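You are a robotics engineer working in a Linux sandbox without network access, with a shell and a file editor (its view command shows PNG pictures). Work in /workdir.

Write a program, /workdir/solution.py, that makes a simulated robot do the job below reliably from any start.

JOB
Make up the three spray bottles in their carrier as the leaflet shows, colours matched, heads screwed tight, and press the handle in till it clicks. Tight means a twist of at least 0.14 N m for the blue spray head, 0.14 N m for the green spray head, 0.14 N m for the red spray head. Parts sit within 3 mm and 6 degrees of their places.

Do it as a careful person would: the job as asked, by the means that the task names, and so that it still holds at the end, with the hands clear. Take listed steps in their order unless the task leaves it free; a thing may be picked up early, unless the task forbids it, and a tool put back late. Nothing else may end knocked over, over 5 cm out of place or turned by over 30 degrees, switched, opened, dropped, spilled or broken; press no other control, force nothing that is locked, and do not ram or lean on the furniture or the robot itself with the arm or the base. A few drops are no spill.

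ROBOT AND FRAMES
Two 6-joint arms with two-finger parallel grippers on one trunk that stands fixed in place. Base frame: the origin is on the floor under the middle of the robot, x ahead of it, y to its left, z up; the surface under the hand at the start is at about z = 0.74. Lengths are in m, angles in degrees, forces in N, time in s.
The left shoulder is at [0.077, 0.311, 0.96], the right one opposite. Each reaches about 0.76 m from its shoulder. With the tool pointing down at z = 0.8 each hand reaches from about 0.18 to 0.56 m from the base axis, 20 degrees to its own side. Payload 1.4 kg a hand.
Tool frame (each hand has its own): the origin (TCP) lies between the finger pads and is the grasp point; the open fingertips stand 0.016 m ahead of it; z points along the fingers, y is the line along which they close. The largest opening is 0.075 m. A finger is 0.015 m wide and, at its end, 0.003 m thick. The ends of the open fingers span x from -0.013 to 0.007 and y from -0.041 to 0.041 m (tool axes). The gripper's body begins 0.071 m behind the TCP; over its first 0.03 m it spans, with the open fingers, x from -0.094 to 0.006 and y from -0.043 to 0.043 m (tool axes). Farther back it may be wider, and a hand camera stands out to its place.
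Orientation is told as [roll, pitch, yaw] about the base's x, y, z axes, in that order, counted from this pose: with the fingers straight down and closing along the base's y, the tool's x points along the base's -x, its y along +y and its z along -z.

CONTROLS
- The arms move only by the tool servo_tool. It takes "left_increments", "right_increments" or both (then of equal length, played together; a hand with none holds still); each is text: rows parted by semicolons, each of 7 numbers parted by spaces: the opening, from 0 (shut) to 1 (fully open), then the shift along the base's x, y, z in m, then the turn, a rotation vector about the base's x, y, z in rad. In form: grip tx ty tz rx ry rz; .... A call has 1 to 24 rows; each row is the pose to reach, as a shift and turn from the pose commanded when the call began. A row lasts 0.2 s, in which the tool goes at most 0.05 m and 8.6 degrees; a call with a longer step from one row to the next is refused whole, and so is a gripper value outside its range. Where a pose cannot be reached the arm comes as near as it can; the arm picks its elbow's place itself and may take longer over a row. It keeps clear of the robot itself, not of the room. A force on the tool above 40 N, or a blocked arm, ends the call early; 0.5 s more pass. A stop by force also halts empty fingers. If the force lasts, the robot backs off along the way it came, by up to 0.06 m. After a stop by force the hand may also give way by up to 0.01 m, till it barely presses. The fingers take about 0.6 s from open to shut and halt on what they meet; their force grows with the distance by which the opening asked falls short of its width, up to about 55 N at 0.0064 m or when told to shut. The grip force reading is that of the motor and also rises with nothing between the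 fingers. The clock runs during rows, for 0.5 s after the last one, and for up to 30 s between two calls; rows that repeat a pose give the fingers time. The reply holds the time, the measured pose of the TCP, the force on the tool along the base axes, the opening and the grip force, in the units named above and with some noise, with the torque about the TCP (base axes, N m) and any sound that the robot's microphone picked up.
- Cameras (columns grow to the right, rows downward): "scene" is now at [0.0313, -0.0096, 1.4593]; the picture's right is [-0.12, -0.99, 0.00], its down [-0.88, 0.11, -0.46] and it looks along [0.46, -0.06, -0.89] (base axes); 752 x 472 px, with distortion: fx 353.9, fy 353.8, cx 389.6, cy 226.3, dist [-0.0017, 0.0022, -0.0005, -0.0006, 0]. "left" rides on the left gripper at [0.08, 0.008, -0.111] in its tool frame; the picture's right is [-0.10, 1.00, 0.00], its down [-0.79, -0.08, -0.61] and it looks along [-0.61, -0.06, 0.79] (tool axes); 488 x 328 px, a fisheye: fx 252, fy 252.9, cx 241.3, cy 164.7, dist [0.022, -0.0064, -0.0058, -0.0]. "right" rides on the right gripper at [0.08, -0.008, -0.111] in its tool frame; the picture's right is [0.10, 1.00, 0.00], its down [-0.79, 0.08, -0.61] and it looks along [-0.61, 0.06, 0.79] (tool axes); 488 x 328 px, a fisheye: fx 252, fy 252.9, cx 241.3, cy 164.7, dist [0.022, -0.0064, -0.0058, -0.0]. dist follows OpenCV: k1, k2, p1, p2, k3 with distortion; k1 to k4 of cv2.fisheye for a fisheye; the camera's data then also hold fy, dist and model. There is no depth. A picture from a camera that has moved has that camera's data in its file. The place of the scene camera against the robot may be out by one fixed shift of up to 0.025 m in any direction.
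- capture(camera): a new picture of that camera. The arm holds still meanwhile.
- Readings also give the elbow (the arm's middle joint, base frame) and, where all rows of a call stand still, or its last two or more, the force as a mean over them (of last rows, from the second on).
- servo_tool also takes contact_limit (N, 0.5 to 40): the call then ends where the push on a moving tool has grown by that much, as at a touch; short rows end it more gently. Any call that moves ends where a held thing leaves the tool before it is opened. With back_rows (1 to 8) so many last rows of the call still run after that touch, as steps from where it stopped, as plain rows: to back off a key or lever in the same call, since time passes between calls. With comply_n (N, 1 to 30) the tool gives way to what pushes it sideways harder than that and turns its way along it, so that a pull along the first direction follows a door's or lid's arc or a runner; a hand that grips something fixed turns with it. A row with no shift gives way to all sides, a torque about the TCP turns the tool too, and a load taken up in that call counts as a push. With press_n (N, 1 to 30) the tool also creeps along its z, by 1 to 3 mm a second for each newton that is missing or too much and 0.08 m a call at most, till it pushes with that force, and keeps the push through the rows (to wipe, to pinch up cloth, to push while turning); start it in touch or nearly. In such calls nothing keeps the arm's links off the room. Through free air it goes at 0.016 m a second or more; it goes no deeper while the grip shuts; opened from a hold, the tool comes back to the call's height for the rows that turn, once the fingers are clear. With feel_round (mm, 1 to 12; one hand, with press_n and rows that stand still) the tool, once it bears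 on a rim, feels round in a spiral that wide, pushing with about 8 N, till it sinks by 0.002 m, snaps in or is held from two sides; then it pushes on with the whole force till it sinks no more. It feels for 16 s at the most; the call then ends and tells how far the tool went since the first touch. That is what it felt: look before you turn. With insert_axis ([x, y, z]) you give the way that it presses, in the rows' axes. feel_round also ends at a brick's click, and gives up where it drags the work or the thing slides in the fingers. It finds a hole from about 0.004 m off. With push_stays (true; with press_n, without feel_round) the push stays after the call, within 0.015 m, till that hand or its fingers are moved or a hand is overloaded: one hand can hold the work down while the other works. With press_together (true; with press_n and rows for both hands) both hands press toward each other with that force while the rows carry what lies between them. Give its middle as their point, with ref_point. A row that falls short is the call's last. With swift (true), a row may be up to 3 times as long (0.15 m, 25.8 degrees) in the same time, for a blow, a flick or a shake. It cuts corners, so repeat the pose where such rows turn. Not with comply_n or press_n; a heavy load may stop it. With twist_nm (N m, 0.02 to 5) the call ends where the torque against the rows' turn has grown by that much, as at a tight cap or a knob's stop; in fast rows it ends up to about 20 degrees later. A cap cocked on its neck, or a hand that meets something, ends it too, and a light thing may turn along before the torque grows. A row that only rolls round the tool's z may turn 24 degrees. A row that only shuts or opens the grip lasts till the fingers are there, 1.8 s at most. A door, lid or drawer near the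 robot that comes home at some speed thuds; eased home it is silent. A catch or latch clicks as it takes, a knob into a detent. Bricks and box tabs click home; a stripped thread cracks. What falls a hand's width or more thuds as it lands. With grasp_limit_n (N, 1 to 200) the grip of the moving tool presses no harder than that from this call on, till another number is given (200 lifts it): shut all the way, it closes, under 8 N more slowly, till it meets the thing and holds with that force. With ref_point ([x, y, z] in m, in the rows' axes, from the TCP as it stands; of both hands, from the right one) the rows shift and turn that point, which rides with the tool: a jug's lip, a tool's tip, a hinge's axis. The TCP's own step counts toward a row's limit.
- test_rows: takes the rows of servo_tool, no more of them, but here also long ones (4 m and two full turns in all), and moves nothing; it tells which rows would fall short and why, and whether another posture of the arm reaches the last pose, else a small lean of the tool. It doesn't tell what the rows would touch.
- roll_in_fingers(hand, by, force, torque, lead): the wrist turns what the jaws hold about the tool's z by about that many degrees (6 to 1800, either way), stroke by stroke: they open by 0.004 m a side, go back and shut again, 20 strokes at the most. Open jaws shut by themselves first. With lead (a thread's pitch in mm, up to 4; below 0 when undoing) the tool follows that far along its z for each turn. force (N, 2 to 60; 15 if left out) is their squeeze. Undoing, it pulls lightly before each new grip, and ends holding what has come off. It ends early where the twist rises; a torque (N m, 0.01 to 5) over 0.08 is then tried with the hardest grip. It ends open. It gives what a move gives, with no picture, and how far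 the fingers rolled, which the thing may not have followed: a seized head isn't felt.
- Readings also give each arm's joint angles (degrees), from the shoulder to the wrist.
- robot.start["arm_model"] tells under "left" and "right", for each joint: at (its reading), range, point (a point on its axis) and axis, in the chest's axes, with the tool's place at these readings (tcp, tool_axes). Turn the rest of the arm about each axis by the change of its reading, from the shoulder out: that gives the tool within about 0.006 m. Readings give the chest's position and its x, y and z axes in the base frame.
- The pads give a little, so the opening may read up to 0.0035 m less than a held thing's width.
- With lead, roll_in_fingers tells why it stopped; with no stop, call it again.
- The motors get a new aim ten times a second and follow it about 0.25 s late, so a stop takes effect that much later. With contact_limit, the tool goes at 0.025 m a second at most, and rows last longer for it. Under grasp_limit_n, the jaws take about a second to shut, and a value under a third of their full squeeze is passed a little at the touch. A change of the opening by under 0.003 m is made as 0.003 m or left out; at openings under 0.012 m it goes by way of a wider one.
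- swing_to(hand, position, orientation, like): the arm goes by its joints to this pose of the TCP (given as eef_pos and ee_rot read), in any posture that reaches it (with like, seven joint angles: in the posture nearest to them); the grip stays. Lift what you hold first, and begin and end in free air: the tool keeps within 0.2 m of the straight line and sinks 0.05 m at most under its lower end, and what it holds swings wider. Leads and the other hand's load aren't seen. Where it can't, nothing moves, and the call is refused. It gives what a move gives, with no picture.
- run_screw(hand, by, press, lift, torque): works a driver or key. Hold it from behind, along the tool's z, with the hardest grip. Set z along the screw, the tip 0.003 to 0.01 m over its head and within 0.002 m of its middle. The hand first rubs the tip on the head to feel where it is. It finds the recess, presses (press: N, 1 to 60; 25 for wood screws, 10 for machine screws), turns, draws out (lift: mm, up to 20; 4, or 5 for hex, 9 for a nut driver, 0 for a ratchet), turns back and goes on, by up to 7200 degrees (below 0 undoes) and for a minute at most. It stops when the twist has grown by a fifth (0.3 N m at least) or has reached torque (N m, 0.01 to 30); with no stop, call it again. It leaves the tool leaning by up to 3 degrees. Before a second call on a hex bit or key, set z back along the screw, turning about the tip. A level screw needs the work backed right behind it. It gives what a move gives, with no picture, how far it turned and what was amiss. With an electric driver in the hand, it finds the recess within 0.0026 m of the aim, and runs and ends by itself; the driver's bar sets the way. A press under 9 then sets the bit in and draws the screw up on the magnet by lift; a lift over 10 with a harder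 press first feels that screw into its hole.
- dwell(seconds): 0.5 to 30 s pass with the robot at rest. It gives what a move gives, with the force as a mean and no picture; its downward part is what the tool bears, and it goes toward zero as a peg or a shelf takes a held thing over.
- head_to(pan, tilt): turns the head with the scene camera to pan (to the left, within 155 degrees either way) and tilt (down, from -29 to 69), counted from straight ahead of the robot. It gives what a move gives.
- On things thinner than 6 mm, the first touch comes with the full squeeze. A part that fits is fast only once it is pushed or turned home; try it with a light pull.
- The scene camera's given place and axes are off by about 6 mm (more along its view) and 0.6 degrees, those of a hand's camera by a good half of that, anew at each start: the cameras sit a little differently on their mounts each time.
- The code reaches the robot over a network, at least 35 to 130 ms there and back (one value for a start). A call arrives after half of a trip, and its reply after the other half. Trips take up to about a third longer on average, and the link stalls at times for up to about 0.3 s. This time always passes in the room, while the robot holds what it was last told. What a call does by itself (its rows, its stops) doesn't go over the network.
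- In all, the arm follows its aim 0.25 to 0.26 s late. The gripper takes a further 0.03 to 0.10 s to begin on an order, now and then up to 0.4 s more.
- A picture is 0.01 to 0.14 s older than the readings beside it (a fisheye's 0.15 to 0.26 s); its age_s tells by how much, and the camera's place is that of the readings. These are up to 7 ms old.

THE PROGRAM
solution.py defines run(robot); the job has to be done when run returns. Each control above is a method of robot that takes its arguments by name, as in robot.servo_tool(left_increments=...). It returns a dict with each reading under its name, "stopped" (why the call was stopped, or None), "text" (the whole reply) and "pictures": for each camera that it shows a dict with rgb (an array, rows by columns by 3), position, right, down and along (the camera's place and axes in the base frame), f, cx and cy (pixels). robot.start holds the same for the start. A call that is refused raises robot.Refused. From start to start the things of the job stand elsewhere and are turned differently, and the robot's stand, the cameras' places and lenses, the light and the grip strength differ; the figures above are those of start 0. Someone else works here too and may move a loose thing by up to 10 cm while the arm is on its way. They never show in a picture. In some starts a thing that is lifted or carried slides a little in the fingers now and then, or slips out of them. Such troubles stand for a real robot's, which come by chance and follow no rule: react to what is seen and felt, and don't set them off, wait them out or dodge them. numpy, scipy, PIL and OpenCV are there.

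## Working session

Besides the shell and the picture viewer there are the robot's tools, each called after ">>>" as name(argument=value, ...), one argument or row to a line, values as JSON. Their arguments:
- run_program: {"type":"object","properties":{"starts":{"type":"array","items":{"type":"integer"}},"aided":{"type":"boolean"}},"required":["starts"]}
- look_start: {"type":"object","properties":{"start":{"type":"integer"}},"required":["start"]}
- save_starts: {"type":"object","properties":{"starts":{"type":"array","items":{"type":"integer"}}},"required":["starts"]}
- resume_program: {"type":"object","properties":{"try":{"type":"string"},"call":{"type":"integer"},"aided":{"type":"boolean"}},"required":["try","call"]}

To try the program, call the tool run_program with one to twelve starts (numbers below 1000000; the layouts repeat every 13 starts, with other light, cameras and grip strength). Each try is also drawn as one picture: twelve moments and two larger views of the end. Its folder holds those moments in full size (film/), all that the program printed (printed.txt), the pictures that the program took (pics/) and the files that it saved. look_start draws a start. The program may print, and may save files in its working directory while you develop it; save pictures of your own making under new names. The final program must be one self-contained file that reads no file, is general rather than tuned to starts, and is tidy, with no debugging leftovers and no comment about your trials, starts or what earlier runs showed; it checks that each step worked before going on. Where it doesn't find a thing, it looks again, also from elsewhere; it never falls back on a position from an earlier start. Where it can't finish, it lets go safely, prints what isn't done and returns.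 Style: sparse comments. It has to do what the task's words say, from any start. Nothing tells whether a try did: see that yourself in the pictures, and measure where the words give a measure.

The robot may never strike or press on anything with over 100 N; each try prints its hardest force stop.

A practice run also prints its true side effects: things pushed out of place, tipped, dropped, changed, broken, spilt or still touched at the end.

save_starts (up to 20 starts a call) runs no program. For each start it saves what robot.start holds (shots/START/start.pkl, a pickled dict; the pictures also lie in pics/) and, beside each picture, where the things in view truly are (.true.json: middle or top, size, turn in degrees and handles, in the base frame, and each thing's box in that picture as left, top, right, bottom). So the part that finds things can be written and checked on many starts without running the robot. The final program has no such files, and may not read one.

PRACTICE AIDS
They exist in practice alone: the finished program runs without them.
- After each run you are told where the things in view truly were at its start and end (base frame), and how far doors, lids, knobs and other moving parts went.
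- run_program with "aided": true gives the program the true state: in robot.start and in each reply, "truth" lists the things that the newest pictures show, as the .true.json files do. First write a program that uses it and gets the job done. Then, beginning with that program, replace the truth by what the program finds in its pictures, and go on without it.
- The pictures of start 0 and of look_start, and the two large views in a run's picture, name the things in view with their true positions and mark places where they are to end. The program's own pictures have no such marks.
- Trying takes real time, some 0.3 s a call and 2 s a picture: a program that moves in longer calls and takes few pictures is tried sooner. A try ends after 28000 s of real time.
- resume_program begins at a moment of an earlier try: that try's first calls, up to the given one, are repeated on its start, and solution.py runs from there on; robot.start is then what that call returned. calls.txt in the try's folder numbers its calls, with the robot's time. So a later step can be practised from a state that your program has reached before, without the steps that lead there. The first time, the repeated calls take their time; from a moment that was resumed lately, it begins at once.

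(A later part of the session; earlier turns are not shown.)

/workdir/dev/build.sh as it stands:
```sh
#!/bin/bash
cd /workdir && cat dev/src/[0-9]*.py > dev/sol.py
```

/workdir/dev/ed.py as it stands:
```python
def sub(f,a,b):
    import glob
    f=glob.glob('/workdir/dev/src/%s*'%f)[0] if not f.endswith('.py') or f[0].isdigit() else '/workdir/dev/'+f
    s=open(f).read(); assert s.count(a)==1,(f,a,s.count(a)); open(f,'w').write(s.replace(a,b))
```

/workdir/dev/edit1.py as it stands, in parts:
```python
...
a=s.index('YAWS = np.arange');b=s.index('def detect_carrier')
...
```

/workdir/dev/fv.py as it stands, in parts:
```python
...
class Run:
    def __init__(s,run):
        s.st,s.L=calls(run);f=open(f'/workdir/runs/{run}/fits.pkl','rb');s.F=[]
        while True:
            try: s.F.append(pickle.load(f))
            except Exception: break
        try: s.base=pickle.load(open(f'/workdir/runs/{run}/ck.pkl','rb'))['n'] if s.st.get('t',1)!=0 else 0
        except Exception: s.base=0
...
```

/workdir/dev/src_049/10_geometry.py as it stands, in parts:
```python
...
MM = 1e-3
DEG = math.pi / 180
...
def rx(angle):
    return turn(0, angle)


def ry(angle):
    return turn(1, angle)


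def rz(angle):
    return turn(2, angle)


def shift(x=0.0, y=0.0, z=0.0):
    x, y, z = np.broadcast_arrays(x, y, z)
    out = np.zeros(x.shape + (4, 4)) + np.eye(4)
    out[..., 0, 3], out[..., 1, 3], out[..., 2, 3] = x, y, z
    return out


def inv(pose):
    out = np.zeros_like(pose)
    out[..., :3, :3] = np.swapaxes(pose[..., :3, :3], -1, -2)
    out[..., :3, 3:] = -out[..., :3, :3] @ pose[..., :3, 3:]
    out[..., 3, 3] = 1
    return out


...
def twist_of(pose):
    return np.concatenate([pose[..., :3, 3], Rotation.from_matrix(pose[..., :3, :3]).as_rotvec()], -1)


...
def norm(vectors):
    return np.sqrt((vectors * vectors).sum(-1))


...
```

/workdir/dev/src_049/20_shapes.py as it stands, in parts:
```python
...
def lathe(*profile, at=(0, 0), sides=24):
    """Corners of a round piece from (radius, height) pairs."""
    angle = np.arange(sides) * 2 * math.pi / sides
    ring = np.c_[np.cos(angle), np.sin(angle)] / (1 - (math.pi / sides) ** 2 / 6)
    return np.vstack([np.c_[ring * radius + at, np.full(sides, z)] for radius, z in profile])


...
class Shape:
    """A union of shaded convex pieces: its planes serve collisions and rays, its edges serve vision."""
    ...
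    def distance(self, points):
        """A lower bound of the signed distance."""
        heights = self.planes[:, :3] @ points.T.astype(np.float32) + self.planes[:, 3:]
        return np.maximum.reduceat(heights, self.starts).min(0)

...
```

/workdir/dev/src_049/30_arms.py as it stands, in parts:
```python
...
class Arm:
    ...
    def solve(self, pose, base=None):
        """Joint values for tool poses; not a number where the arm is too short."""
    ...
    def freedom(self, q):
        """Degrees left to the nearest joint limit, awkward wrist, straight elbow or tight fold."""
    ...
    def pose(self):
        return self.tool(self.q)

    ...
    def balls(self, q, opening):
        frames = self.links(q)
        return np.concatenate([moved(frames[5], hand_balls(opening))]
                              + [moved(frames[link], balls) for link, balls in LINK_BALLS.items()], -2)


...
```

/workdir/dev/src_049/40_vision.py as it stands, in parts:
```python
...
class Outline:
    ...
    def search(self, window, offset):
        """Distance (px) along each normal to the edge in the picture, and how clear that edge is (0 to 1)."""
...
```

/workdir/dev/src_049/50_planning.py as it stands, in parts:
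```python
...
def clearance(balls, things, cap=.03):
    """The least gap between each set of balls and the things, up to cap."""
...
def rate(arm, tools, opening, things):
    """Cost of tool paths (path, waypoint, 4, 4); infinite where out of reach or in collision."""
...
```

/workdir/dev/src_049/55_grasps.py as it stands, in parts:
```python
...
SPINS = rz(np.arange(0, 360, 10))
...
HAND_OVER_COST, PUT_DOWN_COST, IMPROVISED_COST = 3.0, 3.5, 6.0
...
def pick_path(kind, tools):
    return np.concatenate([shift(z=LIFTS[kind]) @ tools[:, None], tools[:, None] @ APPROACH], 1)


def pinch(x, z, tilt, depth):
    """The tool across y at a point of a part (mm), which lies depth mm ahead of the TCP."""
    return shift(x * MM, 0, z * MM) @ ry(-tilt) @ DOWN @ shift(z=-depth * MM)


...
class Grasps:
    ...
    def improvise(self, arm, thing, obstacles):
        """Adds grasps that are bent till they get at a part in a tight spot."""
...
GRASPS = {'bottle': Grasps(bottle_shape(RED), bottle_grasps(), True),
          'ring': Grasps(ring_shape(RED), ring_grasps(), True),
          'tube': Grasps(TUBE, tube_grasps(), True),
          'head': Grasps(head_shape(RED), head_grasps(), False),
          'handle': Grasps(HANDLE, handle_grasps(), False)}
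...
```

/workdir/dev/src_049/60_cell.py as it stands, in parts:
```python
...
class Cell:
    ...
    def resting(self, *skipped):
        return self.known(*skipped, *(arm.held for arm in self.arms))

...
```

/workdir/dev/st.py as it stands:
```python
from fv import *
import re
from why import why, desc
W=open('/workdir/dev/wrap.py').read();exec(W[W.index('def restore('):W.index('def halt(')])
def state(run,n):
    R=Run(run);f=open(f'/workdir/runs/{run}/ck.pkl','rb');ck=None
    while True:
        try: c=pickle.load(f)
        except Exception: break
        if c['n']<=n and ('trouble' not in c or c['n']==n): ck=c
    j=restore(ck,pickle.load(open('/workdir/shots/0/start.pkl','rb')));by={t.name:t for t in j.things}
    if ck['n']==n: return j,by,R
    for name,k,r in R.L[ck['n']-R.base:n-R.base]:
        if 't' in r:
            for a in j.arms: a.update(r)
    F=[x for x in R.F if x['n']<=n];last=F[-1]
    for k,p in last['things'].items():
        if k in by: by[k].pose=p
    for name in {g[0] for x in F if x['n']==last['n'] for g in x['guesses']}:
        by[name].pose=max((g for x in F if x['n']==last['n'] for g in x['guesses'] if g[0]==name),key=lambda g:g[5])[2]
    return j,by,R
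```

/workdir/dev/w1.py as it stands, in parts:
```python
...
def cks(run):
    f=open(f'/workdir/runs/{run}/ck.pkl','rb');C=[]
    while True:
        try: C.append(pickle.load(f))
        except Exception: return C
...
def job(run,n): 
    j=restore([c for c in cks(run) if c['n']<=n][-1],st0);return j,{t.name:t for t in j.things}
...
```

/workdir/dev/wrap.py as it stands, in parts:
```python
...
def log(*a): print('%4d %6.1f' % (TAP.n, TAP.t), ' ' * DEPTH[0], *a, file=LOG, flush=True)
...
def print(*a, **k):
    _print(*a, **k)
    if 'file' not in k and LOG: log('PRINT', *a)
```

```bash
cd /workdir/dev; export OMP_NUM_THREADS=1; cp /tmp/c.py y1.py; python y1.py 2>&1 | cut -c1-900
```

```text
049_start61 433 centre [ 0.79  -0.277  0.765] bench [[-0.111 -0.341  0.016]] err [-0.261  0.072  0.276 -2.646 -0.758  1.092 -0.005 -0.005  0.004]
[[-0.628 -0.189  0.755  0.771]
 [-0.753 -0.094 -0.651 -0.247]
 [ 0.194 -0.977 -0.084  0.766]]
 truth [{'name': 'blue spray head', 'centre': [0.788, -0.276, 0.768], 'size': [0.084, 0.034, 0.068], 'yaw': 51.0, 'tilt': 95, 'foot_top_z': [0.74, 0.795]}, {'name': 'green spray head', 'centre': [0.573, -0.239, 0.763], 'size': [0.084, 0.034, 0.068], 'yaw': 117.0, 'tilt': 98, 'foot_top_z': [0.74, 0.787]}, {'name': 'red spray head', 'centre': [0.69, -0.25, 0.791], 'size': [0.084, 0.034, 0.068], 'yaw': 45.0, 'tilt': 0, 'foot_top_z': [0.757, 0.824]}]
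red head [ 0.696 -0.254  0.79 ]
green head [ 0.578 -0.244  0.763]
  improvised [ 5.   5.   5.  11.5] [1.137 1.613 1.747 2.818] t 1.1657369136810303
  improvised [ 5.   5.  11.5 11.5] [1.341 1.463 2.154 2.324] t 0.9953835010528564
  improvised [ 5.   5.   5.  11.5] [0.972 1.908 2.197 2.3  ] t 1.0267226696014404
  usual 0
  hook 0.10435131802027531 [-0.026  0.042  0.   ] [ 0.019 -0.009  0.029]
049_start74 470 centre [ 0.799 -0.262  0.764] bench [[-0.11  -0.344  0.015]] err [-0.159 -0.142  0.147 -2.287 -0.839  0.781  0.001  0.008  0.003]
[[-0.619 -0.187  0.762  0.78 ]
 [-0.761 -0.094 -0.642 -0.233]
 [ 0.192 -0.978 -0.084  0.765]]
 truth [{'name': 'green spray head', 'centre': [0.573, -0.239, 0.763], 'size': [0.084, 0.034, 0.068], 'yaw': 117.0, 'tilt': 98, 'foot_top_z': [0.74, 0.787]}, {'name': 'red spray head', 'centre': [0.69, -0.25, 0.791], 'size': [0.084, 0.034, 0.068], 'yaw': 45.0, 'tilt': 0, 'foot_top_z': [0.757, 0.824]}]
red head [ 0.704 -0.239  0.789]
green head [ 0.585 -0.229  0.762]
  improvised [5. 5. 5. 5.] [1.199 1.5   2.2   2.367] t 1.028493881225586
  improvised [5. 5. 5. 5.] [1.644 1.43  2.319 1.82 ] t 0.9664750099182129
  improvised [ 5.   5.   5.  11.5] [1.394 1.698 1.78  2.811] t 1.0670826435089111
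  usual 0
  hook -0.7726779140276085 [-0.027  0.042  0.   ] [ 0.013 -0.013  0.034]
046_start48 444 centre [ 0.796 -0.265  0.764] bench [[-0.112 -0.345  0.015]] err [-0.221 -0.021  0.15  -2.432 -0.854  0.457 -0.001  0.008  0.003]
[[-0.611 -0.175  0.772  0.777]
 [-0.77  -0.096 -0.631 -0.236]
 [ 0.185 -0.98  -0.076  0.765]]
 truth [{'name': 'blue spray head', 'centre': [0.788, -0.276, 0.768], 'size': [0.084, 0.034, 0.068], 'yaw': 51.0, 'tilt': 95, 'foot_top_z': [0.74, 0.795]}, {'name': 'green spray head', 'centre': [0.573, -0.239, 0.763], 'size': [0.084, 0.034, 0.068], 'yaw': 117.0, 'tilt': 98, 'foot_top_z': [0.74, 0.787]}, {'name': 'red spray head', 'centre': [0.69, -0.25, 0.791], 'size': [0.084, 0.034, 0.068], 'yaw': 45.0, 'tilt': 0, 'foot_top_z': [0.757, 0.824]}]
red head [ 0.704 -0.242  0.79 ]
green head [ 0.584 -0.232  0.763]
  improvised [5. 5. 5. 5.] [1.168 1.974 1.904 3.02 ] t 1.1429731845855713
  improvised [5. 5. 5. 5.] [1.638 1.617 2.348 3.764] t 1.051623821258545
  improvised [5. 5. 5. 5.] [1.382 1.687 1.726 1.852] t 1.0613563060760498
  usual 0
  hook -1.2823368661309287 [-0.027  0.042  0.   ] [ 0.015 -0.009  0.032]
```

```bash
cd /workdir/runs; ls -d *_start9 *_start22 *_start35 *_start48 *_start61 *_start74 | tr '\n' ' '; for d in 036_start9 042_start48 046_start48 049_start61; do echo "== $d"; grep -A14 "pick R blue head" $d/log.txt | grep -v "fit sight\|fit locate\|look R\|refresh\|pick (inf" | cut -c1-150 | head -32; done
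```

```text
034_start9 035_start22 035_start9 036_start9 042_start48 046_start48 047_start48 048_start48 049_start61 049_start74 == 036_start9
 766 1549.4  pick R blue head 1095 ()
 768 1557.9    fit confirm blue head 0.73/370 [-0.8  0.6  0.7  0.1  0.   0. ]
 769 1561.2    slide R miss [ 0.9 -1.   0.5 -0.2 -0.1  0. ] F [-3.4 -0.1  0.6] CL
 770 1562.4    slide R miss [-0.5 -0.6 -1.4  0.4 -0.  -0.1] F [ 2.8  0.2 -0.9] 
 771 1564.7   close_in (R,blue head) w5 t147 open 4.3
 772 1567.1   slide R miss [-1.5  0.4 -2.8 -0.   0.4  0.1] F [ 0.7 -0.2 -1. ]  part [-1.8  0.4 -2.9]
 773 1567.1   fit measure_hold blue head 0.57/141 [ 4.6  4.9  5.3  1.4 -3.9  3.8]
 773 1567.1   fit measure_hold blue head 0.56/142 [ 0.5 -2.6 -6.9  0.8 11.4 -5.3]
 773 1567.1   fit measure_hold blue head 0.38/140 [ 11.   10.   14.7   3.5 -17.4   9.4]
 773 1567.1   fit measure_hold blue head 0.44/109 [ -2.5  -9.3 -13.7  -7.3  12.2  -9.6]
 773 1567.1   fit measure_hold blue head 0.19/158 [  9.7   1.1  17.7  -2.6 -12.3  -7.3]
 773 1567.1  ===== advance blue head blue bottle
 773 1567.1  hand_over R 18
 774 1572.6   !! servo_tool {'stopped': 'stopped in row 17 (right hand): the held thing left the tool; the commanded pose is now the measured one', 'h
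 774 1572.6  PRINT Trying again: the right arm stopped on its way: stopped in row 17 (right hand): the held thing left the tool; the commanded pose is
== 042_start48
 721 1526.2  pick R blue head 1096 ()
 724 1535.7    fit confirm blue head 0.74/383 [-0.2  0.8 -0.2 -0.2 -0.1  0.1]
 725 1539.1    slide R miss [ 0.3 -0.3  2.8  0.2 -0.5  0. ] F [-2.8 -0.1  0.9] CL
 726 1540.2    slide R miss [ 0.3 -0.5 -0.4 -0.1  0.  -0.2] F [-0.3 -0.1  0.7] 
 727 1542.2    let_go R 0.026
 729 1546.0     withdraw R [-13.3  -6.3 -59.3  -0.2   0.1  -0.1] F [ 2.6 -0.6 -0.6]
 729 1546.0  PRINT Trying again: the right hand did not get hold of the blue head.
 729 1546.0  ===== recover
 729 1546.0  recover
 733 1551.1  ===== advance blue head blue bottle
 734 1551.1  locate blue head
== 046_start48
 787 1729.3  pick R blue head 1098 ()
 790 1743.2    fit confirm blue head 0.72/377 [-0.8  0.1  0.4  0.1  0.1  0.2]
 791 1746.5    slide R miss [-0.8  0.5  0.3  0.2  0.3  0.3] F [-3.  -0.6  0.9] CL
 792 1749.2    set_jaws (R,0,40) open 11.8
 792 1749.2   close_in (R,blue head) w12 t-120 open 11.8
 793 1751.5   slide R miss [-0.4 -0.9 -3.7 -0.4  0.4 -0.1] F [ 0.1  0.  -1.6]  part [-0.5 -1.1 -4.1]
 794 1751.5   fit measure_hold blue head 0.51/146 [ 6.7  3.4  2.8  2.  -7.9  6. ]
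 794 1751.5   fit measure_hold blue head 0.51/145 [  0.2 -10.   -1.4  -5.    0.1  -8.3]
 794 1751.5   fit measure_hold blue head 0.51/143 [ 15.8  14.9   4.6   8.8 -15.6  20. ]
 794 1751.5   fit measure_hold blue head 0.55/147 [ -1.2 -25.1  -9.5 -12.8   9.2 -24.7]
 794 1751.5   fit measure_hold blue head 0.20/135 [12.5  8.4  0.2  3.5 -5.  12.1]
 794 1751.5  ===== advance blue head blue bottle
 794 1751.5  hand_over R 37
 798 1768.1   look L [-14.   9.   4.]
 799 1768.1   fit measure_hold blue head 0.58/285 [-0.6  1.1  0.7  0.5 -0.8  4.1]
== 049_start61
 476  956.5  pick R blue head 1095 ()
 478  968.1    fit confirm blue head 0.65/330 [-0.2 -1.1  0.7 -0.1 -0.2  0.1]
 479  969.4    slide R miss [ 1.2  0.9  2.3 -0.1 -0.4  0.3] F [-2.   0.2  0.5] 
 480  972.7    slide R miss [ 0.2  0.3  1.9  0.   0.1 -0. ] F [-3.8 -0.2  0.5] CL
 481  974.7    set_jaws (R,0,40) open 0.0
 481  974.7    let_go R 0.026
 482  975.8     set_jaws (R,0.026) open 26.0
 483  978.6     withdraw R [-14.1   4.3 -60.5  -0.    0.   -0.4] F [ 2.8 -0.1 -0.9]
 483  978.6  PRINT Trying again: the right hand did not get hold of the blue head.
 483  978.6  ===== recover
 483  978.6  recover
 487  983.7  ===== advance blue head blue bottle
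 488  983.7  locate blue head
--
 793 1664.1  pick R blue head 1096 ()
 795 1672.5    fit confirm blue head 0.68/359 [-0.6 -0.2  1.2 -0.2 -0.1 -0.1]
 796 1673.8    slide R miss [-1.4 -0.5 -1.6  0.   0.2 -0. ] F [ 2.4 -0.1 -0.6] 
 797 1677.2    slide R miss [ 2.5 -1.3  3.9 -0.2 -0.3  0.4] F [-2.5  0.3  0.7] CL
 798 1678.4    slide R miss [ 1.5 -1.4  4.  -0.1 -0.8 -0.3] F [ 0.9 -0.  -0.7] 
 799 1679.5    slide R miss [ 1.2 -0.3  5.1  0.2 -0.3 -0.3] F [-3.2  0.1  0.6] 
 800 1680.7    slide R miss [-0.3  0.3  1.3  0.  -0.1  0.1] F [ 1.5 -0.3  0. ] 
 801 1682.6    set_jaws (R,0,40) open 0.0
 801 1682.6    let_go R 0.0194
 802 1683.8     set_jaws (R,0.0194) open 19.2
 803 1686.6     withdraw R [-62.3   7.6 -71.6  -0.3   0.1  -0.1] F [ 2.2  0.4 -0.4]
 803 1686.6  PRINT Trying again: the right hand did not get hold of the blue head.
 803 1686.6  ===== recover
 803 1686.6  recoverls: cannot access '*_start35': No such file or directory
```

```bash
cd /workdir/dev; export OMP_NUM_THREADS=1; cat > y2.py <<'E'
from w1 import *
np.set_printoptions(precision=1,suppress=True,linewidth=200)
for run,n,idx,ok in (('036_start9',773,1095,1),('042_start48',729,1096,0),('046_start48',794,1098,1),('049_start61',483,1095,0),('049_start61',803,1096,0),('049_start74',508,1090,1)):
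    ck=[c for c in cks(run) if c['n']>=n][0];poses,closed,width,opening,*_=ck['added']['head']
    n0=(GRASPS['head'].cost<IMPROVISED_COST).sum()
    print(run,ok,n0,len(poses),[ (i+n0) for i in range(len(poses))][-4:])
    for i in range(len(poses)):
      if abs(i+n0-idx)<1:
        d=twist_of(inv(closed[i])@poses[i]);print('   ',i+n0,'w',width[i]*1e3,'op %.0f'%(opening[i]*1e3),'skew',d[3:]/DEG,'tip',(poses[i]@shift(z=.016))[:3,3]*1e3,'dir',poses[i][:3,2]*10,'close',poses[i][:3,1]*10)
E
python y2.py; Z=3 python fv.py 049_start61 478; python - <<'E'
from fv import *
R=Run('049_start61')
print([ (i+1,l[0],l[1].get('camera')) for i,l in enumerate(R.L) if 476<i+1<493])
E
```

```text
036_start9 1 1095 4 [np.int64(1095), np.int64(1096), np.int64(1097), np.int64(1098)]
    1095 w 5.0 op 26 skew [ -0.7  -0.2 -27.1] tip [39.9 -2.7 12.5] dir [-4.3  3.4  8.3] close [-7.2  4.2 -5.5]
042_start48 0 1095 4 [np.int64(1095), np.int64(1096), np.int64(1097), np.int64(1098)]
    1096 w 5.0 op 26 skew [-30.4 -10.6 -37.3] tip [35.6 -1.4 10.5] dir [-8.2  3.2  4.7] close [-3.2  4.2 -8.5]
046_start48 1 1095 4 [np.int64(1095), np.int64(1096), np.int64(1097), np.int64(1098)]
    1098 w 11.5 op 27 skew [-25.7   5.4  23.3] tip [34.  -0.3 11.4] dir [-7.5  4.4  5. ] close [ 1.1  8.2 -5.6]
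049_start61 0 1095 1 [np.int64(1095)]
    1095 w 5.0 op 26 skew [-25.6  -1.1  -4.7] tip [33.9  0.2  9.3] dir [-7.4  4.5  5. ] close [-6.2 -1.4 -7.7]
049_start61 0 1095 2 [np.int64(1095), np.int64(1096)]
    1096 w 5.0 op 19 skew [-3.7 -0.  -0.3] tip [37.3 -1.3  9.6] dir [-4.7  3.7  8. ] close [-8.6 -0.2 -5. ]
049_start74 1 1095 0 []
[(477, 'servo_tool', None), (478, 'capture', 'right'), (479, 'servo_tool', None), (480, 'servo_tool', None), (481, 'servo_tool', None), (482, 'servo_tool', None), (483, 'servo_tool', None), (484, 'dwell', None), (485, 'capture', 'scene'), (486, 'servo_tool', None), (487, 'capture', 'scene'), (488, 'capture', 'scene'), (489, 'servo_tool', None), (490, 'capture', 'right'), (491, 'servo_tool', None), (492, 'capture', 'right')]
```

```bash
cd /workdir/dev; sed -n 1,96p src/20_shapes.py; sed -n 1,96p src/50_planning.py
```

```text
# ---------------------------------------------------------------- shapes of the things, in mm

RED, GREEN, BLUE, DARK, GREY, WHITE, BEIGE, UNKNOWN = range(8)
COLOURS = {RED: 'red', GREEN: 'green', BLUE: 'blue'}


def lathe(*profile, at=(0, 0), sides=24):
    """Corners of a round piece from (radius, height) pairs."""
    angle = np.arange(sides) * 2 * math.pi / sides
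    ring = np.c_[np.cos(angle), np.sin(angle)] / (1 - (math.pi / sides) ** 2 / 6)
    return np.vstack([np.c_[ring * radius + at, np.full(sides, z)] for radius, z in profile])


def slab(*profile):
    """Corners of a piece that is symmetric in y from (x, z, width) triples."""
    return np.array([(x, side * width / 2, z) for x, z, width in profile for side in (-1, 1)])


def loft(*sections):
    """Corners of a piece along x from (x, bottom, top, width, corner radius) sections."""
    angles = np.array([11, 45, 79]) * DEG
    return np.array([(x, side * (width / 2 - radius + radius * math.cos(a)), z + up * radius * (math.sin(a) - 1))
                     for x, bottom, top, width, radius in sections
                     for side, (z, up), a in product((-1, 1), ((bottom, -1), (top, 1)), angles)])


def box(xs, ys, zs):
    return grid(xs, ys, zs).T


class Shape:
    """A union of shaded convex pieces: its planes serve collisions and rays, its edges serve vision."""

    def __init__(self, *pieces, step=3.0):
        planes, edges, self.starts = [], [], []
        for shade, corners in pieces:
            corners = np.asarray(corners, float) * MM
            hull = ConvexHull(corners)
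            bounds = np.r_[np.c_[np.eye(3), -corners.max(0)], np.c_[-np.eye(3), corners.min(0)]]
            self.starts.append(sum(map(len, planes)))
            planes.append(np.unique(np.r_[hull.equations, bounds].round(6) + 0.0, axis=0))
            normals = hull.equations[:, :3]
            for face, k in product(range(len(normals)), range(3)):
                other = hull.neighbors[face, k]
                a, b = corners[np.delete(hull.simplices[face], k)]
                if other > face and normals[face] @ normals[other] < 1 - 1e-7:
                    count = max(1, round(norm(b - a) / MM / step))
                    rest = np.r_[(b - a) / count, normals[face], normals[other], shade]
                    edges += [np.r_[a + (b - a) * (i + .5) / count, rest] for i in range(count)]
        self.planes = np.vstack(planes).astype(np.float32)
        self.shades = np.array([shade for shade, _ in pieces])
        self.points, self.along, self.face_a, self.face_b, shades = np.hsplit(np.array(edges), [3, 6, 9, 12])
        self.edge_shades = shades[:, 0].astype(int)
        vertices = np.vstack([corners for _, corners in pieces]) * MM
        self.corners = box(*zip(vertices.min(0), vertices.max(0)))
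        self.centre = self.corners.mean(0)
        self.radius = norm(vertices - self.centre).max()
        self.skin = self.points[np.unique(np.floor(self.points / .009), axis=0, return_index=True)[1]]

    def distance(self, points):
        """A lower bound of the signed distance."""
        heights = self.planes[:, :3] @ points.T.astype(np.float32) + self.planes[:, 3:]
        return np.maximum.reduceat(heights, self.starts).min(0)

    def cast(self, eye, rays):
        """For each ray, the multiple of it at which it meets the shape, and the shade there."""
        slope = self.planes[:, :3] @ rays.T.astype(np.float32)
        slope[slope == 0] = 1e-12
        cross = -(self.planes[:, :3] @ eye.astype(np.float32) + self.planes[:, 3])[:, None] / slope
        enter = np.maximum.reduceat(np.where(slope < 0, cross, -np.inf), self.starts)
        leave = np.minimum.reduceat(np.where(slope > 0, cross, np.inf), self.starts)
        enter[(enter > leave) | (leave < 0)] = np.inf
        return enter.min(0), self.shades[enter.argmin(0)]


def tube_pieces(z=0):
    return [(WHITE, lathe((3, z), (3, z + 112), sides=12)),
            (DARK, lathe((4.8, z + 112), (8.6, z + 117), (9.3, z + 122))),
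            (DARK, lathe((12, z + 122), (12, z + 124.4))), (DARK, lathe((6.2, z + 124.4), (6.2, z + 137)))]


def bottle_shape(colour, with_tube=False):
    top = tube_pieces(11)[2:] if with_tube else [(GREY, lathe((10, 132.7), (10, 132.75)))]
    return Shape((WHITE, lathe((25.4, 0), (25.9, 13.4))), (colour, lathe((26, 13.4), (26, 89.2))),
                 (WHITE, lathe((25.9, 89.2), (25.9, 93.5), (21.6, 104.8))),
                 (WHITE, lathe((13, 104.8), (13, 132.7))), *top)


def ring_shape(colour):
    outer, inner = (lathe((radius, 0), (radius, 11)).reshape(2, 24, 3) for radius in (19.9, 14.7))
    sectors = (np.hstack([outer[:, [i - 2, i - 1, i]], inner[:, [i - 2, i]]]).reshape(-1, 3) for i in range(0, 24, 2))
    return Shape(*((colour, corners) for corners in sectors))




# ---------------------------------------------------------------- clearance and routes

def clearance(balls, things, cap=.03):
    """The least gap between each set of balls and the things, up to cap."""
    flat = balls.reshape(-1, 4)
    x, y, z, radius = np.ascontiguousarray(flat.T)
    gap, reach = np.full(len(flat), cap), radius + cap
    for thing in things:
        corners = apply(thing.pose, thing.shape.corners)
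        low, high = corners.min(0), corners.max(0)
        near = np.flatnonzero((z - reach < high[2]) & (y + reach > low[1]) & (y - reach < high[1])
                              & (x + reach > low[0]) & (x - reach < high[0]))
        for part in np.split(near, range(8000, len(near), 8000)) if len(near) else ():
            distance = thing.shape.distance(apply(inv(thing.pose), flat[part, :3]))
            gap[part] = np.minimum(gap[part], distance - radius[part])
    return gap.reshape(balls.shape[:-1]).min(-1)


def separation(balls, others):
    """The least gap between each set of balls and one other set."""
    flat = balls.reshape((-1,) + balls.shape[-2:])
    gaps = [(cdist(one[:, :3], others[:, :3]) - one[:, 3:] - others[:, 3]).min() for one in flat]
    return np.array(gaps).reshape(balls.shape[:-2])


def split_floors(things):
    return [t for t in things if t.name in FLOORS], [t for t in things if t.name not in FLOORS]


def as_balls(points):
    return np.concatenate([points, np.full_like(points[..., :1], MM)], -1)


def skin_balls(thing):
    return as_balls(thing.shape.skin)


def travel(a, b):
    return norm((a - b) * [1.3, 1, 1, .7, .7, .5])


def find_route(arm, goal, gap_at, margin):
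    """Joint waypoints from where the arm is to goal; gap_at rates joint values."""
    ends = np.array([arm.q, goal])
    end_tools, end_gaps = arm.tool(ends), gap_at(ends)

    def free(path):
        tools = arm.tool(path)[:, None]
        away = norm(tools[..., :3, 3] - end_tools[:, :3, 3]) + .05 * norm(tools[..., :3, 0] - end_tools[:, :3, 0])
        return gap_at(path) >= np.minimum(margin, (np.minimum(end_gaps - .0015, end_gaps * .7) + .15 * away).min(1))

    def passable(a, b):
        length = travel(a, b)
        first = np.arange(.35, min(5, length), .35) / length
        shares = np.r_[first, np.linspace(0, 1, 3 + int(length / 1.3))[1:-1], 1 - first]
        return free(a + shares[:, None] * (b - a)).all()

    if passable(*ends):
        return ends
    tools, shares = arm.tool(np.linspace(*ends, 5)), RANDOM.random((300, 1))
    lifted = [arm.solve(shift(z=up) @ tools @ shift(z=-back)) for up, back in product((0, .04, .09, .15), (0, .04, .1))]
    scattered = ends[0] + shares * (goal - ends[0]) + RANDOM.normal(size=(300, 6)) * [15, 20, 20, 25, 20, 25]
    beside = ends[np.arange(60) % 2] + RANDOM.normal(size=(60, 6)) * [4, 6, 6, 10, 8, 8]
    aloft = arm.tool(ends[0] + np.clip(shares + .25 * RANDOM.normal(size=(300, 6)), 0, 1) * (goal - ends[0]))
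    aloft[:, :3, 3] = np.c_[1 - shares, shares] @ end_tools[:, :3, 3]
    aloft[:, :3, 3] += RANDOM.uniform([-.05, -.05, 0], [.05, .05, .2], (300, 3))
    drawn_back = np.linspace(*ends, 3) * [1, 0, 0, 0, 1, 1] + PARK * [0, 1, 1, 1, 0, 0]
    nodes = ends
    for group in (np.vstack(lifted[1:]), drawn_back, beside, scattered, arm.solve(aloft)):
        group = group[arm.freedom(group) > 1]
        nodes = np.vstack([nodes, group[free(group)][:50]]) if len(group) else nodes
    lengths = (travel(nodes[:, None], nodes) + 10) ** 1.3
    lengths[0, 1] = lengths[1, 0] = np.inf
    checked = set()
    for _ in range(400):
        previous = dijkstra(lengths, indices=1, return_predecessors=True)[1]
        if previous[0] < 0:
            break
        chain = [0]
        while chain[-1] != 1:
            chain.append(previous[chain[-1]])
        for a, b in zip(chain, chain[1:]):
            if (a, b) not in checked and not passable(nodes[a], nodes[b]):
                lengths[a, b] = lengths[b, a] = np.inf
                break
            checked.add((a, b))
        else:
            for i in range(len(chain) - 2, 0, -1):
                if passable(nodes[chain[i - 1]], nodes[chain[i + 1]]):
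                    del chain[i]
            return nodes[chain]
    return None
```

```bash
cd /workdir/dev; export OMP_NUM_THREADS=1; cat ed.py; cat > e_.py <<'E'
from ed import sub
sub('20', """    def __init__(self, *pieces, step=3.0):
        planes, edges, self.starts = [], [], []
""", """    def __init__(self, *pieces, step=3.0, bore=None):
        planes, edges, self.starts, self.bore = [], [], [], bore
""")
sub('20', """        return np.maximum.reduceat(heights, self.starts).min(0)

    def cast""", """        distance = np.maximum.reduceat(heights, self.starts).min(0)
        return np.maximum(distance, -self.bore.distance(points)) if self.bore else distance

    def cast""")
sub('20', """(40.3, 2, 11.5), (43.3, 4, 11.5))))""", """(40.3, 2, 11.5), (43.3, 4, 11.5))),
                 bore=Shape((colour, lathe((13.7, -30), (13.7, 16), sides=12))))""")
sub('55', """    for roll, tilt, (depth, gap) in""", """    for spin, tilt in product(SPINS, range(150, 211, 15)):
        yield spin @ shift(y=.0143) @ pinch(0, 4, tilt, 11) @ shift(.0012), 5.8, 7, 1.2 + abs(tilt - 180) / 50, False
    for roll, tilt, (depth, gap) in""")
E
python e_.py; ./build.sh; cat > y1.py <<'E'
from w1 import *
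from fv import Run
np.set_printoptions(precision=2,suppress=True,linewidth=200)
G=GRASPS['head'];print(len(G.poses),(abs(G.width-.0058)<1e-5).sum(),G.cost[abs(G.width-.0058)<1e-5][:6])
for run,n in (('049_start61',423),('049_start74',460),('046_start48',435)):
  for empty in (0,1):
    j,by=job(run,n);R=Run(run)
    f=[f for f in R.F if f['who']=='confirm' and f['guesses'][0][0]=='blue head'][0]
    t=by['blue head'];t.pose=f['guesses'][0][2];a=j.arms[1]
    print(run,'empty',empty)
    if empty:
        for k in ('red head','green head'): by[k].pose=None
    idx=np.flatnonzero(G.cost<IMPROVISED_COST);c=rate(a,pick_path('head',t.pose@G.poses[idx]),G.opening[idx],j.resting(t));print('  usual',np.isfinite(c).sum(),c[np.isfinite(c)],G.width[idx][np.isfinite(c)]*1e3)
    for rep in range(2):
        n0=len(G.poses);t0=time.time();G.improvise(a,t,j.resting(t))
        idx=np.arange(n0,len(G.poses))
        tools=pick_path('head',t.pose@G.poses[idx]);c=rate(a,tools,G.opening[idx],j.resting(t))
        print('  improvised',G.width[idx]*1e3,c,'skew',np.array([norm(twist_of(inv(G.closed[i])@G.poses[i])[3:])/DEG for i in idx]).round())
E
python y1.py
```

```text
def sub(f,a,b):
    import glob
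    f=glob.glob('/workdir/dev/src/%s*'%f)[0] if not f.endswith('.py') or f[0].isdigit() else '/workdir/dev/'+f
    s=open(f).read(); assert s.count(a)==1,(f,a,s.count(a)); open(f,'w').write(s.replace(a,b))
1131 36 [2.11 2.11 2.11 2.11 2.11 2.11]
049_start61 empty 0
  usual 0 [] []
  improvised [] [] skew []
  improvised [] [] skew []
049_start61 empty 1
  usual 0 [] []
  improvised [ 5.   5.   5.  11.5] [1.09 1.46 1.64 2.14] skew [25. 39. 23. 21.]
  improvised [ 5.   5.   5.  11.5] [1.06 1.42 1.67 3.05] skew [28. 27. 30. 33.]
049_start74 empty 0
  usual 0 [] []
  improvised [] [] skew []
  improvised [] [] skew []
049_start74 empty 1
  usual 0 [] []
  improvised [ 5.   5.  11.5] [1.65 1.8  3.27] skew [48. 23. 37.]
  improvised [5. 5. 5. 5.] [1.49 2.61 2.49 2.43] skew [49. 32. 39. 39.]
046_start48 empty 0
  usual 0 [] []
  improvised [] [] skew []
  improvised [] [] skew []
046_start48 empty 1
  usual 0 [] []
  improvised [5. 5. 5. 5.] [1.56 1.54 1.9  3.  ] skew [43. 51. 28. 43.]
  improvised [5.  5.  5.  5.8] [1.46 1.88 3.29 1.54] skew [41. 29. 28. 59.]
```

```bash
cd /workdir/dev; export OMP_NUM_THREADS=1; cat > y3.py <<'E'
from w1 import *
from fv import Run
np.set_printoptions(precision=1,suppress=True,linewidth=200)
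run,n='049_start61',423
j,by=job(run,n);R=Run(run)
f=[f for f in R.F if f['who']=='confirm' and f['guesses'][0][0]=='blue head'][0]
t=by['blue head'];t.pose=f['guesses'][0][2];a=j.arms[1]
for k in ('red head','green head'): by[k].pose=None
N=200000;rng=np.random.default_rng(0)
spin,pitch,roll,deep=rng.uniform([0,-45,-45,5],[360,45,45,10],(N,4)).T
P=rz(spin)@shift(0,.0135,deep*MM)@ry(pitch)@rx(roll)@shift(.0012,0,-.016)
T=t.pose@P
fr=a.freedom(a.solve(pick_path('head',T))).min(1);ok=np.flatnonzero(fr>2.5);print(len(ok))
skew=np.hypot(pitch,roll)
print('min skew reach',np.sort(skew[ok])[:5])
ok=ok[np.argsort(skew[ok])][:6000]
B=a.balls(a.solve(T[ok]),.021)
names=[x for x in j.resting()]
g={x.name:clearance(B,[x],.02) for x in names}
tot=np.min(list(g.values()),0)
for lo in range(0,50,5):
    s=np.flatnonzero((skew[ok]>=lo)&(skew[ok]<lo+5))
    if len(s):
        i=s[tot[s].argmax()];k=ok[i];print(lo,len(s),'best %.1f'%(tot[i]*1e3),np.array([spin[k],pitch[k],roll[k],deep[k]]),{n:round(v[i]*1e3,1) for n,v in g.items() if v[i]<.01},a.solve(T[k]),T[k][:3,1]*10)
E
python y3.py
```

```text
23009
min skew reach [0.2 0.2 0.3 0.5 0.6]
0 190 best -10.4 [171.    2.7   2.8   7. ] {'trunk': np.float64(9.9), 'blue head': np.float64(1.9), 'board': np.float64(-6.9), 'handle stand': np.float64(-10.4), 'rack': np.float64(-10.2), 'table': np.float64(2.1)} [ 13.8  92.3  39.2 -27.9 142.1  80.8] [3.2 1.8 9.3]
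5 503 best -5.1 [164.1   8.5   4.9   6.3] {'blue head': np.float64(2.0), 'board': np.float64(-5.1), 'handle stand': np.float64(-3.3), 'rack': np.float64(-1.9), 'table': np.float64(3.9)} [ 12.7  87.   44.4 -22.3 136.4  77.4] [4.2 2.5 8.7]
10 832 best 0.6 [166.8  11.3   7.5   5.5] {'blue head': np.float64(2.7), 'board': np.float64(7.5), 'handle stand': np.float64(0.6), 'rack': np.float64(0.7)} [ 12.   84.2  47.4 -19.1 133.1  81.9] [4.4 2.  8.8]
15 1186 best 3.6 [181.7   4.8  18.1   5.4] {'blue head': np.float64(3.6), 'rack': np.float64(3.7)} [ 12.5  86.3  36.4   2.2 136.  106.7] [ 4.1 -1.1  9. ]
20 1689 best 3.5 [182.7   4.1  19.9   6.6] {'blue head': np.float64(3.5), 'rack': np.float64(5.3)} [ 12.4  87.9  31.5   7.9 135.7 109.6] [ 4.2 -1.5  8.9]
25 1600 best 2.7 [185.5   6.5  24.5   8.4] {'blue head': np.float64(2.7), 'rack': np.float64(9.0)} [ 11.1  86.7  30.5  13.2 130.  112.8] [ 4.6 -2.1  8.6]
```

```bash
cd /workdir/runs; sed -n 72,92p 049_start64/log.txt | cut -c1-170; echo; n=$(grep -n "does not go in" 049_start74/log.txt | head -1 | cut -d: -f1); sed -n "$((n-42)),$((n+26))p" 049_start74/log.txt | grep "CL\|fit\|look\|PRINT\|insert" | cut -c1-170; echo;  n=$(grep -n "does not go in" 049_start62/log.txt | head -1 | cut -d: -f1); sed -n "$((n-42)),$((n+36))p" 049_start62/log.txt | grep "CL\|fit\|look\|PRINT\|insert" | cut -c1-170
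```

```text
 119  222.2  insert L carrier
 121  227.3   slide L miss [ 1.2  0.1  0.6 -0.1 -0.2  0. ] F [-1.7  1.1 -0.3]  part [ 1.5 -0.2  0.6]
 123  231.3   look R [-19. -17.  14.]
 125  235.7   look R [ -7. -27.   7.]
 126  235.7   fit measure_hold blue bottle 0.70/347 [-2.8  1.6  0.1  1.2  2.3  1.3] | carrier 0.71/651 [ 0.6  0.4  0.4  0.  -0.  -0.1]
 127  237.9   slide L miss [-2.1 -0.6 -1.   0.1  0.1 -0. ] F [-0.5  0.3  0.3]  part [-2.3 -0.5 -1. ]
 128  239.1   slide L miss [ 0.1 -0.7  0.1 -0.1  0.  -0.2] F [-1.9  1.4 -0.1]  part [-0.  -0.9  0.1]
 129  240.2   slide L miss [ 0.7  0.6 -0.3  0.1 -0.1 -0.1] F [ 1.  -0.9 -0.5]  part [ 0.9  0.8 -0.3]
 130  241.4   slide L miss [ 0.   0.7 -1.1  0.1  0.1  0.3] F [ 0.6 -0.3 -0.6]  part [-0.1  1.  -1.1]
 131  242.5   slide L miss [ 0.9  0.1  1.8 -0.2 -0.2  0. ] F [-0.5  0.6 -0.6]  part [ 1.4 -0.4  1.8]
 132  244.3   slide L miss [ 0.1  0.2  0.6  0.1 -0.  -0.1] F [ 0.4 -0.1  0.5] CL part [0.1 0.4 0.6]
 133  246.4   slide L miss [-0.   0.6 -0.6  0.1 -0.  -0. ] F [-1.9  1.2  1.6] CL part [-0.   0.7 -0.6]
 133  246.4  let_go L
 134  247.6   set_jaws (L,0.041) open 41.2
 135  250.2   withdraw L [  0.5  -2.2 -49.7  -0.    0.1   0. ] F [ 1.4 -1.2 -0.8]
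 137  250.2   fit check_seated blue bottle 0.63/180 [-0.7  0.9  0.3  0.1 -0.2 -0. ] | carrier 0.51/424 [-0.8  1.3 -1.  -0.2 -0.2  0.1]
 137  250.2   fit check_seated blue bottle 0.63/180 [-0.7  0.3  0.5  0.1 -0.2 -0. ] | carrier 0.50/424 [-0.8  1.4 -1.  -0.2 -0.2  0.2]
 137  250.2  check_seated True [ 0.5 -0.   1.2  0.3  0.1 -0. ]
 137  250.2  ===== advance red bottle carrier
 137  250.2  refresh
 140  260.4  locate red bottle

 108  222.5   fit measure_hold blue bottle 0.52/111 [-13.7   7.8  -2.9   8.3  14.   -0.4]
 108  222.5   fit measure_hold blue bottle 0.52/111 [ 17.2  -8.5  -1.2  -8.6 -17.5  -0.9]
 108  222.5   fit measure_hold blue bottle 0.25/161 [ -9.4   8.4 -10.    9.8  13.    1.9]
 108  222.5   fit measure_hold blue bottle 0.15/109 [-1.5 -4.2 -1.2 -3.7  0.9  2. ]
 108  222.5  insert L carrier
 111  232.9   look R [-18. -18.  13.]
 113  236.2   look R [-27.  -7.   7.]
 114  236.2   fit measure_hold blue bottle 0.60/383 [-0.7  0.2 -0.4  0.4  1.2  0.2] | carrier 0.64/697 [ 1.2  0.9 -0.8  0.3 -0.1  0.3]
 114  236.2   fit measure_hold blue bottle 0.59/383 [-16.3   7.4  -4.1   7.9  17.6  -0.1] | carrier 0.64/696 [ 1.2  1.  -0.7  0.3 -0.2  0.3]
 114  236.2   fit measure_hold blue bottle 0.59/385 [ 15.1  -7.1  -2.1  -7.  -15.1   0.6] | carrier 0.64/696 [ 1.2  1.  -0.8  0.3 -0.1  0.3]
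 114  236.2   fit measure_hold blue bottle 0.13/364 [ 3.6  3.6 -1.1  3.4 -4.4  2.5] | carrier 0.58/756 [ 1.7  0.4 -1.4  0.2 -0.2  0.3]
 114  236.2   fit measure_hold blue bottle 0.11/383 [-7.6 -2.5  1.2 -2.7  5.4  2.6] | carrier 0.61/714 [ 1.4  0.8 -1.1  0.3 -0.1  0.2]
 120  246.0   slide L miss [ 0.2 -1.4  4.7 -0.1 -0.3 -0.3] F [-2.3  1.1  2.3] CL part [ 0.9 -1.6  4.7]
 127  255.1   slide L miss [ 1.5 -0.6  4.2 -0.5 -0.6  0.3] F [-1.3  0.8  2.8] CL part [ 2.9 -1.8  4.3]
 134  264.2   slide L miss [ 1.3 -0.6  4.4 -0.4 -0.9  0.1] F [-0.6 -0.   1.2] CL part [ 3.3 -1.5  4.5]
 141  273.3   slide L miss [ 0.8 -0.7  3.7 -0.2 -0.6 -0.1] F [ 0.2 -0.4  0.9] CL part [ 2.  -1.1  3.8]
 143  276.1  PRINT Trying again: the blue bottle does not go in.
 148  283.7  insert L carrier
 152  293.1   look R [-18. -18.  13.]
 154  296.4   look R [-27.  -7.   7.]
 155  296.4   fit measure_hold blue bottle 0.60/384 [ 0.3 -0.3 -0.4 -0.1 -0.4 -3.3] | carrier 0.66/701 [ 0.1  0.  -0.5  0.  -0.   0. ]
 155  296.4   fit measure_hold blue bottle 0.61/384 [-15.4   6.8  -4.3   7.7  15.8  -3.1] | carrier 0.66/701 [ 0.1  0.  -0.5  0.  -0.   0. ]
 155  296.4   fit measure_hold blue bottle 0.61/385 [ 16.4  -7.6  -2.   -7.9 -16.5  -2.6] | carrier 0.66/701 [ 0.1  0.  -0.5  0.  -0.   0. ]
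 155  296.4   fit measure_hold blue bottle 0.12/373 [ 3.5  3.5 -4.   3.4 -1.4  3.1] | carrier 0.61/751 [ 0.6 -0.6 -0.9 -0.   0.  -0. ]
 155  296.4   fit measure_hold blue bottle 0.12/381 [-6.7 -2.9 -4.5 -3.1  5.8  2.1] | carrier 0.63/713 [ 0.9 -0.  -0.2  0.1  0.   0. ]
 161  306.0   slide L miss [ 1.9  0.7  4.7 -0.  -0.7  0.5] F [-1.6  1.   2.9] CL part [3.4 0.6 4.8]
 168  315.1   slide L miss [-0.3 -0.5  0.5 -0.  -0.3 -0. ] F [-0.  -0.2  0.5] CL part [ 0.4 -0.6  0.6]

 402  847.8    fit sight blue head 0.57/311 [-1.8 -0.2  1.1  0.7  0.7  0.3]
 402  847.8   fit locate red head 0.83/200 [-6.2  2.   4.7  0.6  1.2 -0.1]
 402  847.8   fit locate green head 0.88/223 [-6.3  2.5  2.1 -3.8 -3.7  0.8]
 402  847.8   fit locate handle 0.00/0 [0. 0. 0. 0. 0. 0.]
 404  855.7    fit confirm blue head 0.77/444 [-1.3  0.5 -0.1  0.4  0.2  0.2]
 405  858.9    slide R miss [-0.8  0.2  1.1 -0.1 -0.3  0.3] F [-0.9  0.4  1.1] CL
 408  863.6   fit measure_hold blue head 0.72/133 [ 0.2 -0.2 -0.  -0.4 -0.3  0.4]
 408  863.6  insert R blue bottle
 413  881.5   look L [-16.  34.  -5.]
 415  883.3   look L [-16.  34.  -5.]
 416  883.3   fit measure_hold blue head 0.69/164 [ 0.6 -0.8 -0.6 -1.2 -0.7 -0.6] | blue bottle 0.52/157 [-1.9  2.2  1.4 -0.8 -1.  -0. ]
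 419  886.6   look L [-16.  34.  -5.]
 421  888.4   look L [-16.  34.  -5.]
 422  888.4   fit measure_hold blue head 0.70/157 [ 0.  -0.   0.1  0.3  0.3  0.1] | blue bottle 0.56/163 [-0.8  1.8 -0.4  0.6  0.5 -0. ]
 426  894.9   slide R miss [ 1.5 -2.1  6.  -1.5 -0.6  0.4] F [-1.2  0.7  4.6] CL part [ 1.8 -2.6  6.3]
 432  902.7   slide R miss [ 2.2 -2.2  6.6 -1.2 -1.3  0.1] F [-1.2 -0.1  3.9] CL part [ 2.7 -2.6  6.9]
 435  907.0   slide R miss [ 1.1 -1.5  6.5 -1.  -1.6  0.1] F [-0.5  1.   3.5] CL part [ 1.6 -1.8  6.8]
 439  912.5   slide R miss [ 1.8 -2.2  6.4 -1.4 -1.3  0.2] F [-1.1  0.2  2.9] CL part [ 2.3 -2.7  6.7]
 441  915.5  PRINT Trying again: the blue head does not go in.
 447  928.3  insert R blue bottle
 451  943.1   look L [-16.  34.  -5.]
 453  945.0   look L [-16.  34.  -5.]
 454  945.0   fit measure_hold blue head 0.70/152 [-0.2 -0.1 -0.   0.1 -0.3 -0.5] | blue bottle 0.59/159 [-0.1 -0.4 -0.3  1.1  0.8 -0. ]
 456  949.0   slide R miss [ 1.5 -2.4  6.2 -1.4 -1.  -0.1] F [-1.4 -0.1  4.5] CL part [ 1.8 -2.9  6.4]
 463  958.3   slide R miss [ 2.  -1.5  7.  -1.6 -1.1  0.3] F [-1.2 -0.4  3.8] CL part [ 2.4 -2.   7.3]
 467  963.7   slide R miss [ 1.7 -2.1  7.  -1.3 -1.3  0.2] F [-0.3  0.6  3.4] CL part [ 2.2 -2.5  7.3]
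 474  972.8   slide R miss [ 1.8 -2.5  6.6 -1.  -1.3 -0.1] F [-0.6  0.1  3.2] CL part [ 2.3 -2.9  6.9]
 479  979.4   slide R miss [ 2.1 -1.8  7.  -1.2 -1.7 -0.3] F [-1.1  0.1  4. ] CL part [ 2.7 -2.3  7.3]
```

```bash
cd /workdir/runs; cat > /tmp/s.py <<'E'
import glob,re,collections
S=collections.defaultdict(list)
for f in sorted(glob.glob('04[269]_*/log.txt')):
    L=open(f).read().split('\n');cur=None
    for i,l in enumerate(L):
        m=re.search(r'===== (\w+) ?(.*)',l)
        if m:
            if cur: S[cur['kind']].append(cur)
            cur=None;what=m.group(2)
        if ' insert ' in l:
            kind=[k for k in ('ring','tube','head','handle','bottle') if k in what][0];cur=dict(kind=kind,f=f.split('/')[0],n=l.split()[0],cl=0,looks=0,sc=[])
        if cur:
            if ' CL' in l: cur['cl']+=1
            if ' look ' in l: cur['looks']+=1
            m=re.search(r'measure_hold .* (\d\.\d+)/(\d+) .*\| .* (\d\.\d+)/(\d+)',l)
            if m: cur['sc'].append(tuple(map(float,m.groups())))
for k,v in S.items():
    v=[x for x in v if not(x['f']=='049_start64' and int(x['n'])>440)]
    print(k,len(v),'CL',sorted(collections.Counter(x['cl'] for x in v).items()),'looks',sorted(collections.Counter(x['looks'] for x in v).items()))
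    print('   ',[(x['f'],x['n'],x['cl'],x['sc'][0] if x['sc'] else None) for x in v if x['cl']>(3 if k!='handle' else 6)])
    import numpy as np
    a=np.array([x['sc'][0] for x in v if x['sc']]);print('   pct',np.percentile(a,[2,10,50],axis=0).round(2).tolist())
E
python /tmp/s.py
```

```text
bottle 112 CL [(0, 2), (2, 99), (3, 9), (4, 2)] looks [(0, 2), (2, 107), (4, 3)]
    [('049_start64', '78', 4, (0.69, 343.0, 0.72, 645.0)), ('049_start74', '108', 4, (0.6, 383.0, 0.64, 697.0))]
   pct [[0.51, 161.78, 0.58, 290.26], [0.62, 270.5, 0.64, 364.8], [0.74, 382.0, 0.72, 584.0]]
ring 110 CL [(0, 2), (2, 106), (3, 2)] looks [(0, 2), (2, 100), (4, 8)]
    []
   pct [[0.45, 101.14, 0.46, 58.0], [0.53, 121.4, 0.49, 118.5], [0.72, 191.5, 0.55, 220.5]]
tube 107 CL [(2, 103), (3, 2), (4, 1), (6, 1)] looks [(2, 82), (4, 24), (6, 1)]
    [('042_start46', '374', 4, (0.73, 237.0, 0.38, 157.0)), ('049_start64', '389', 6, (0.77, 254.0, 0.4, 152.0))]
   pct [[0.6, 163.24, 0.33, 86.72], [0.69, 188.0, 0.4, 119.6], [0.74, 234.0, 0.48, 153.0]]
head 126 CL [(0, 25), (2, 96), (3, 2), (4, 1), (5, 1), (11, 1)] looks [(0, 1), (2, 116), (4, 8), (6, 1)]
    [('046_start52', '518', 5, (0.8, 430.0, 0.49, 117.0)), ('049_start62', '408', 4, (0.69, 164.0, 0.52, 157.0)), ('049_start62', '447', 11, (0.7, 152.0, 0.59, 159.0))]
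   pct [[0.59, 167.36, 0.06, 90.48], [0.66, 259.8, 0.08, 134.0], [0.77, 337.0, 0.52, 181.0]]
handle 31 CL [(2, 27), (3, 2), (4, 2)] looks [(2, 18), (4, 13)]
    []
   pct [[0.61, 273.6, 0.62, 474.0], [0.65, 302.0, 0.64, 493.0], [0.75, 482.0, 0.7, 567.0]]
```

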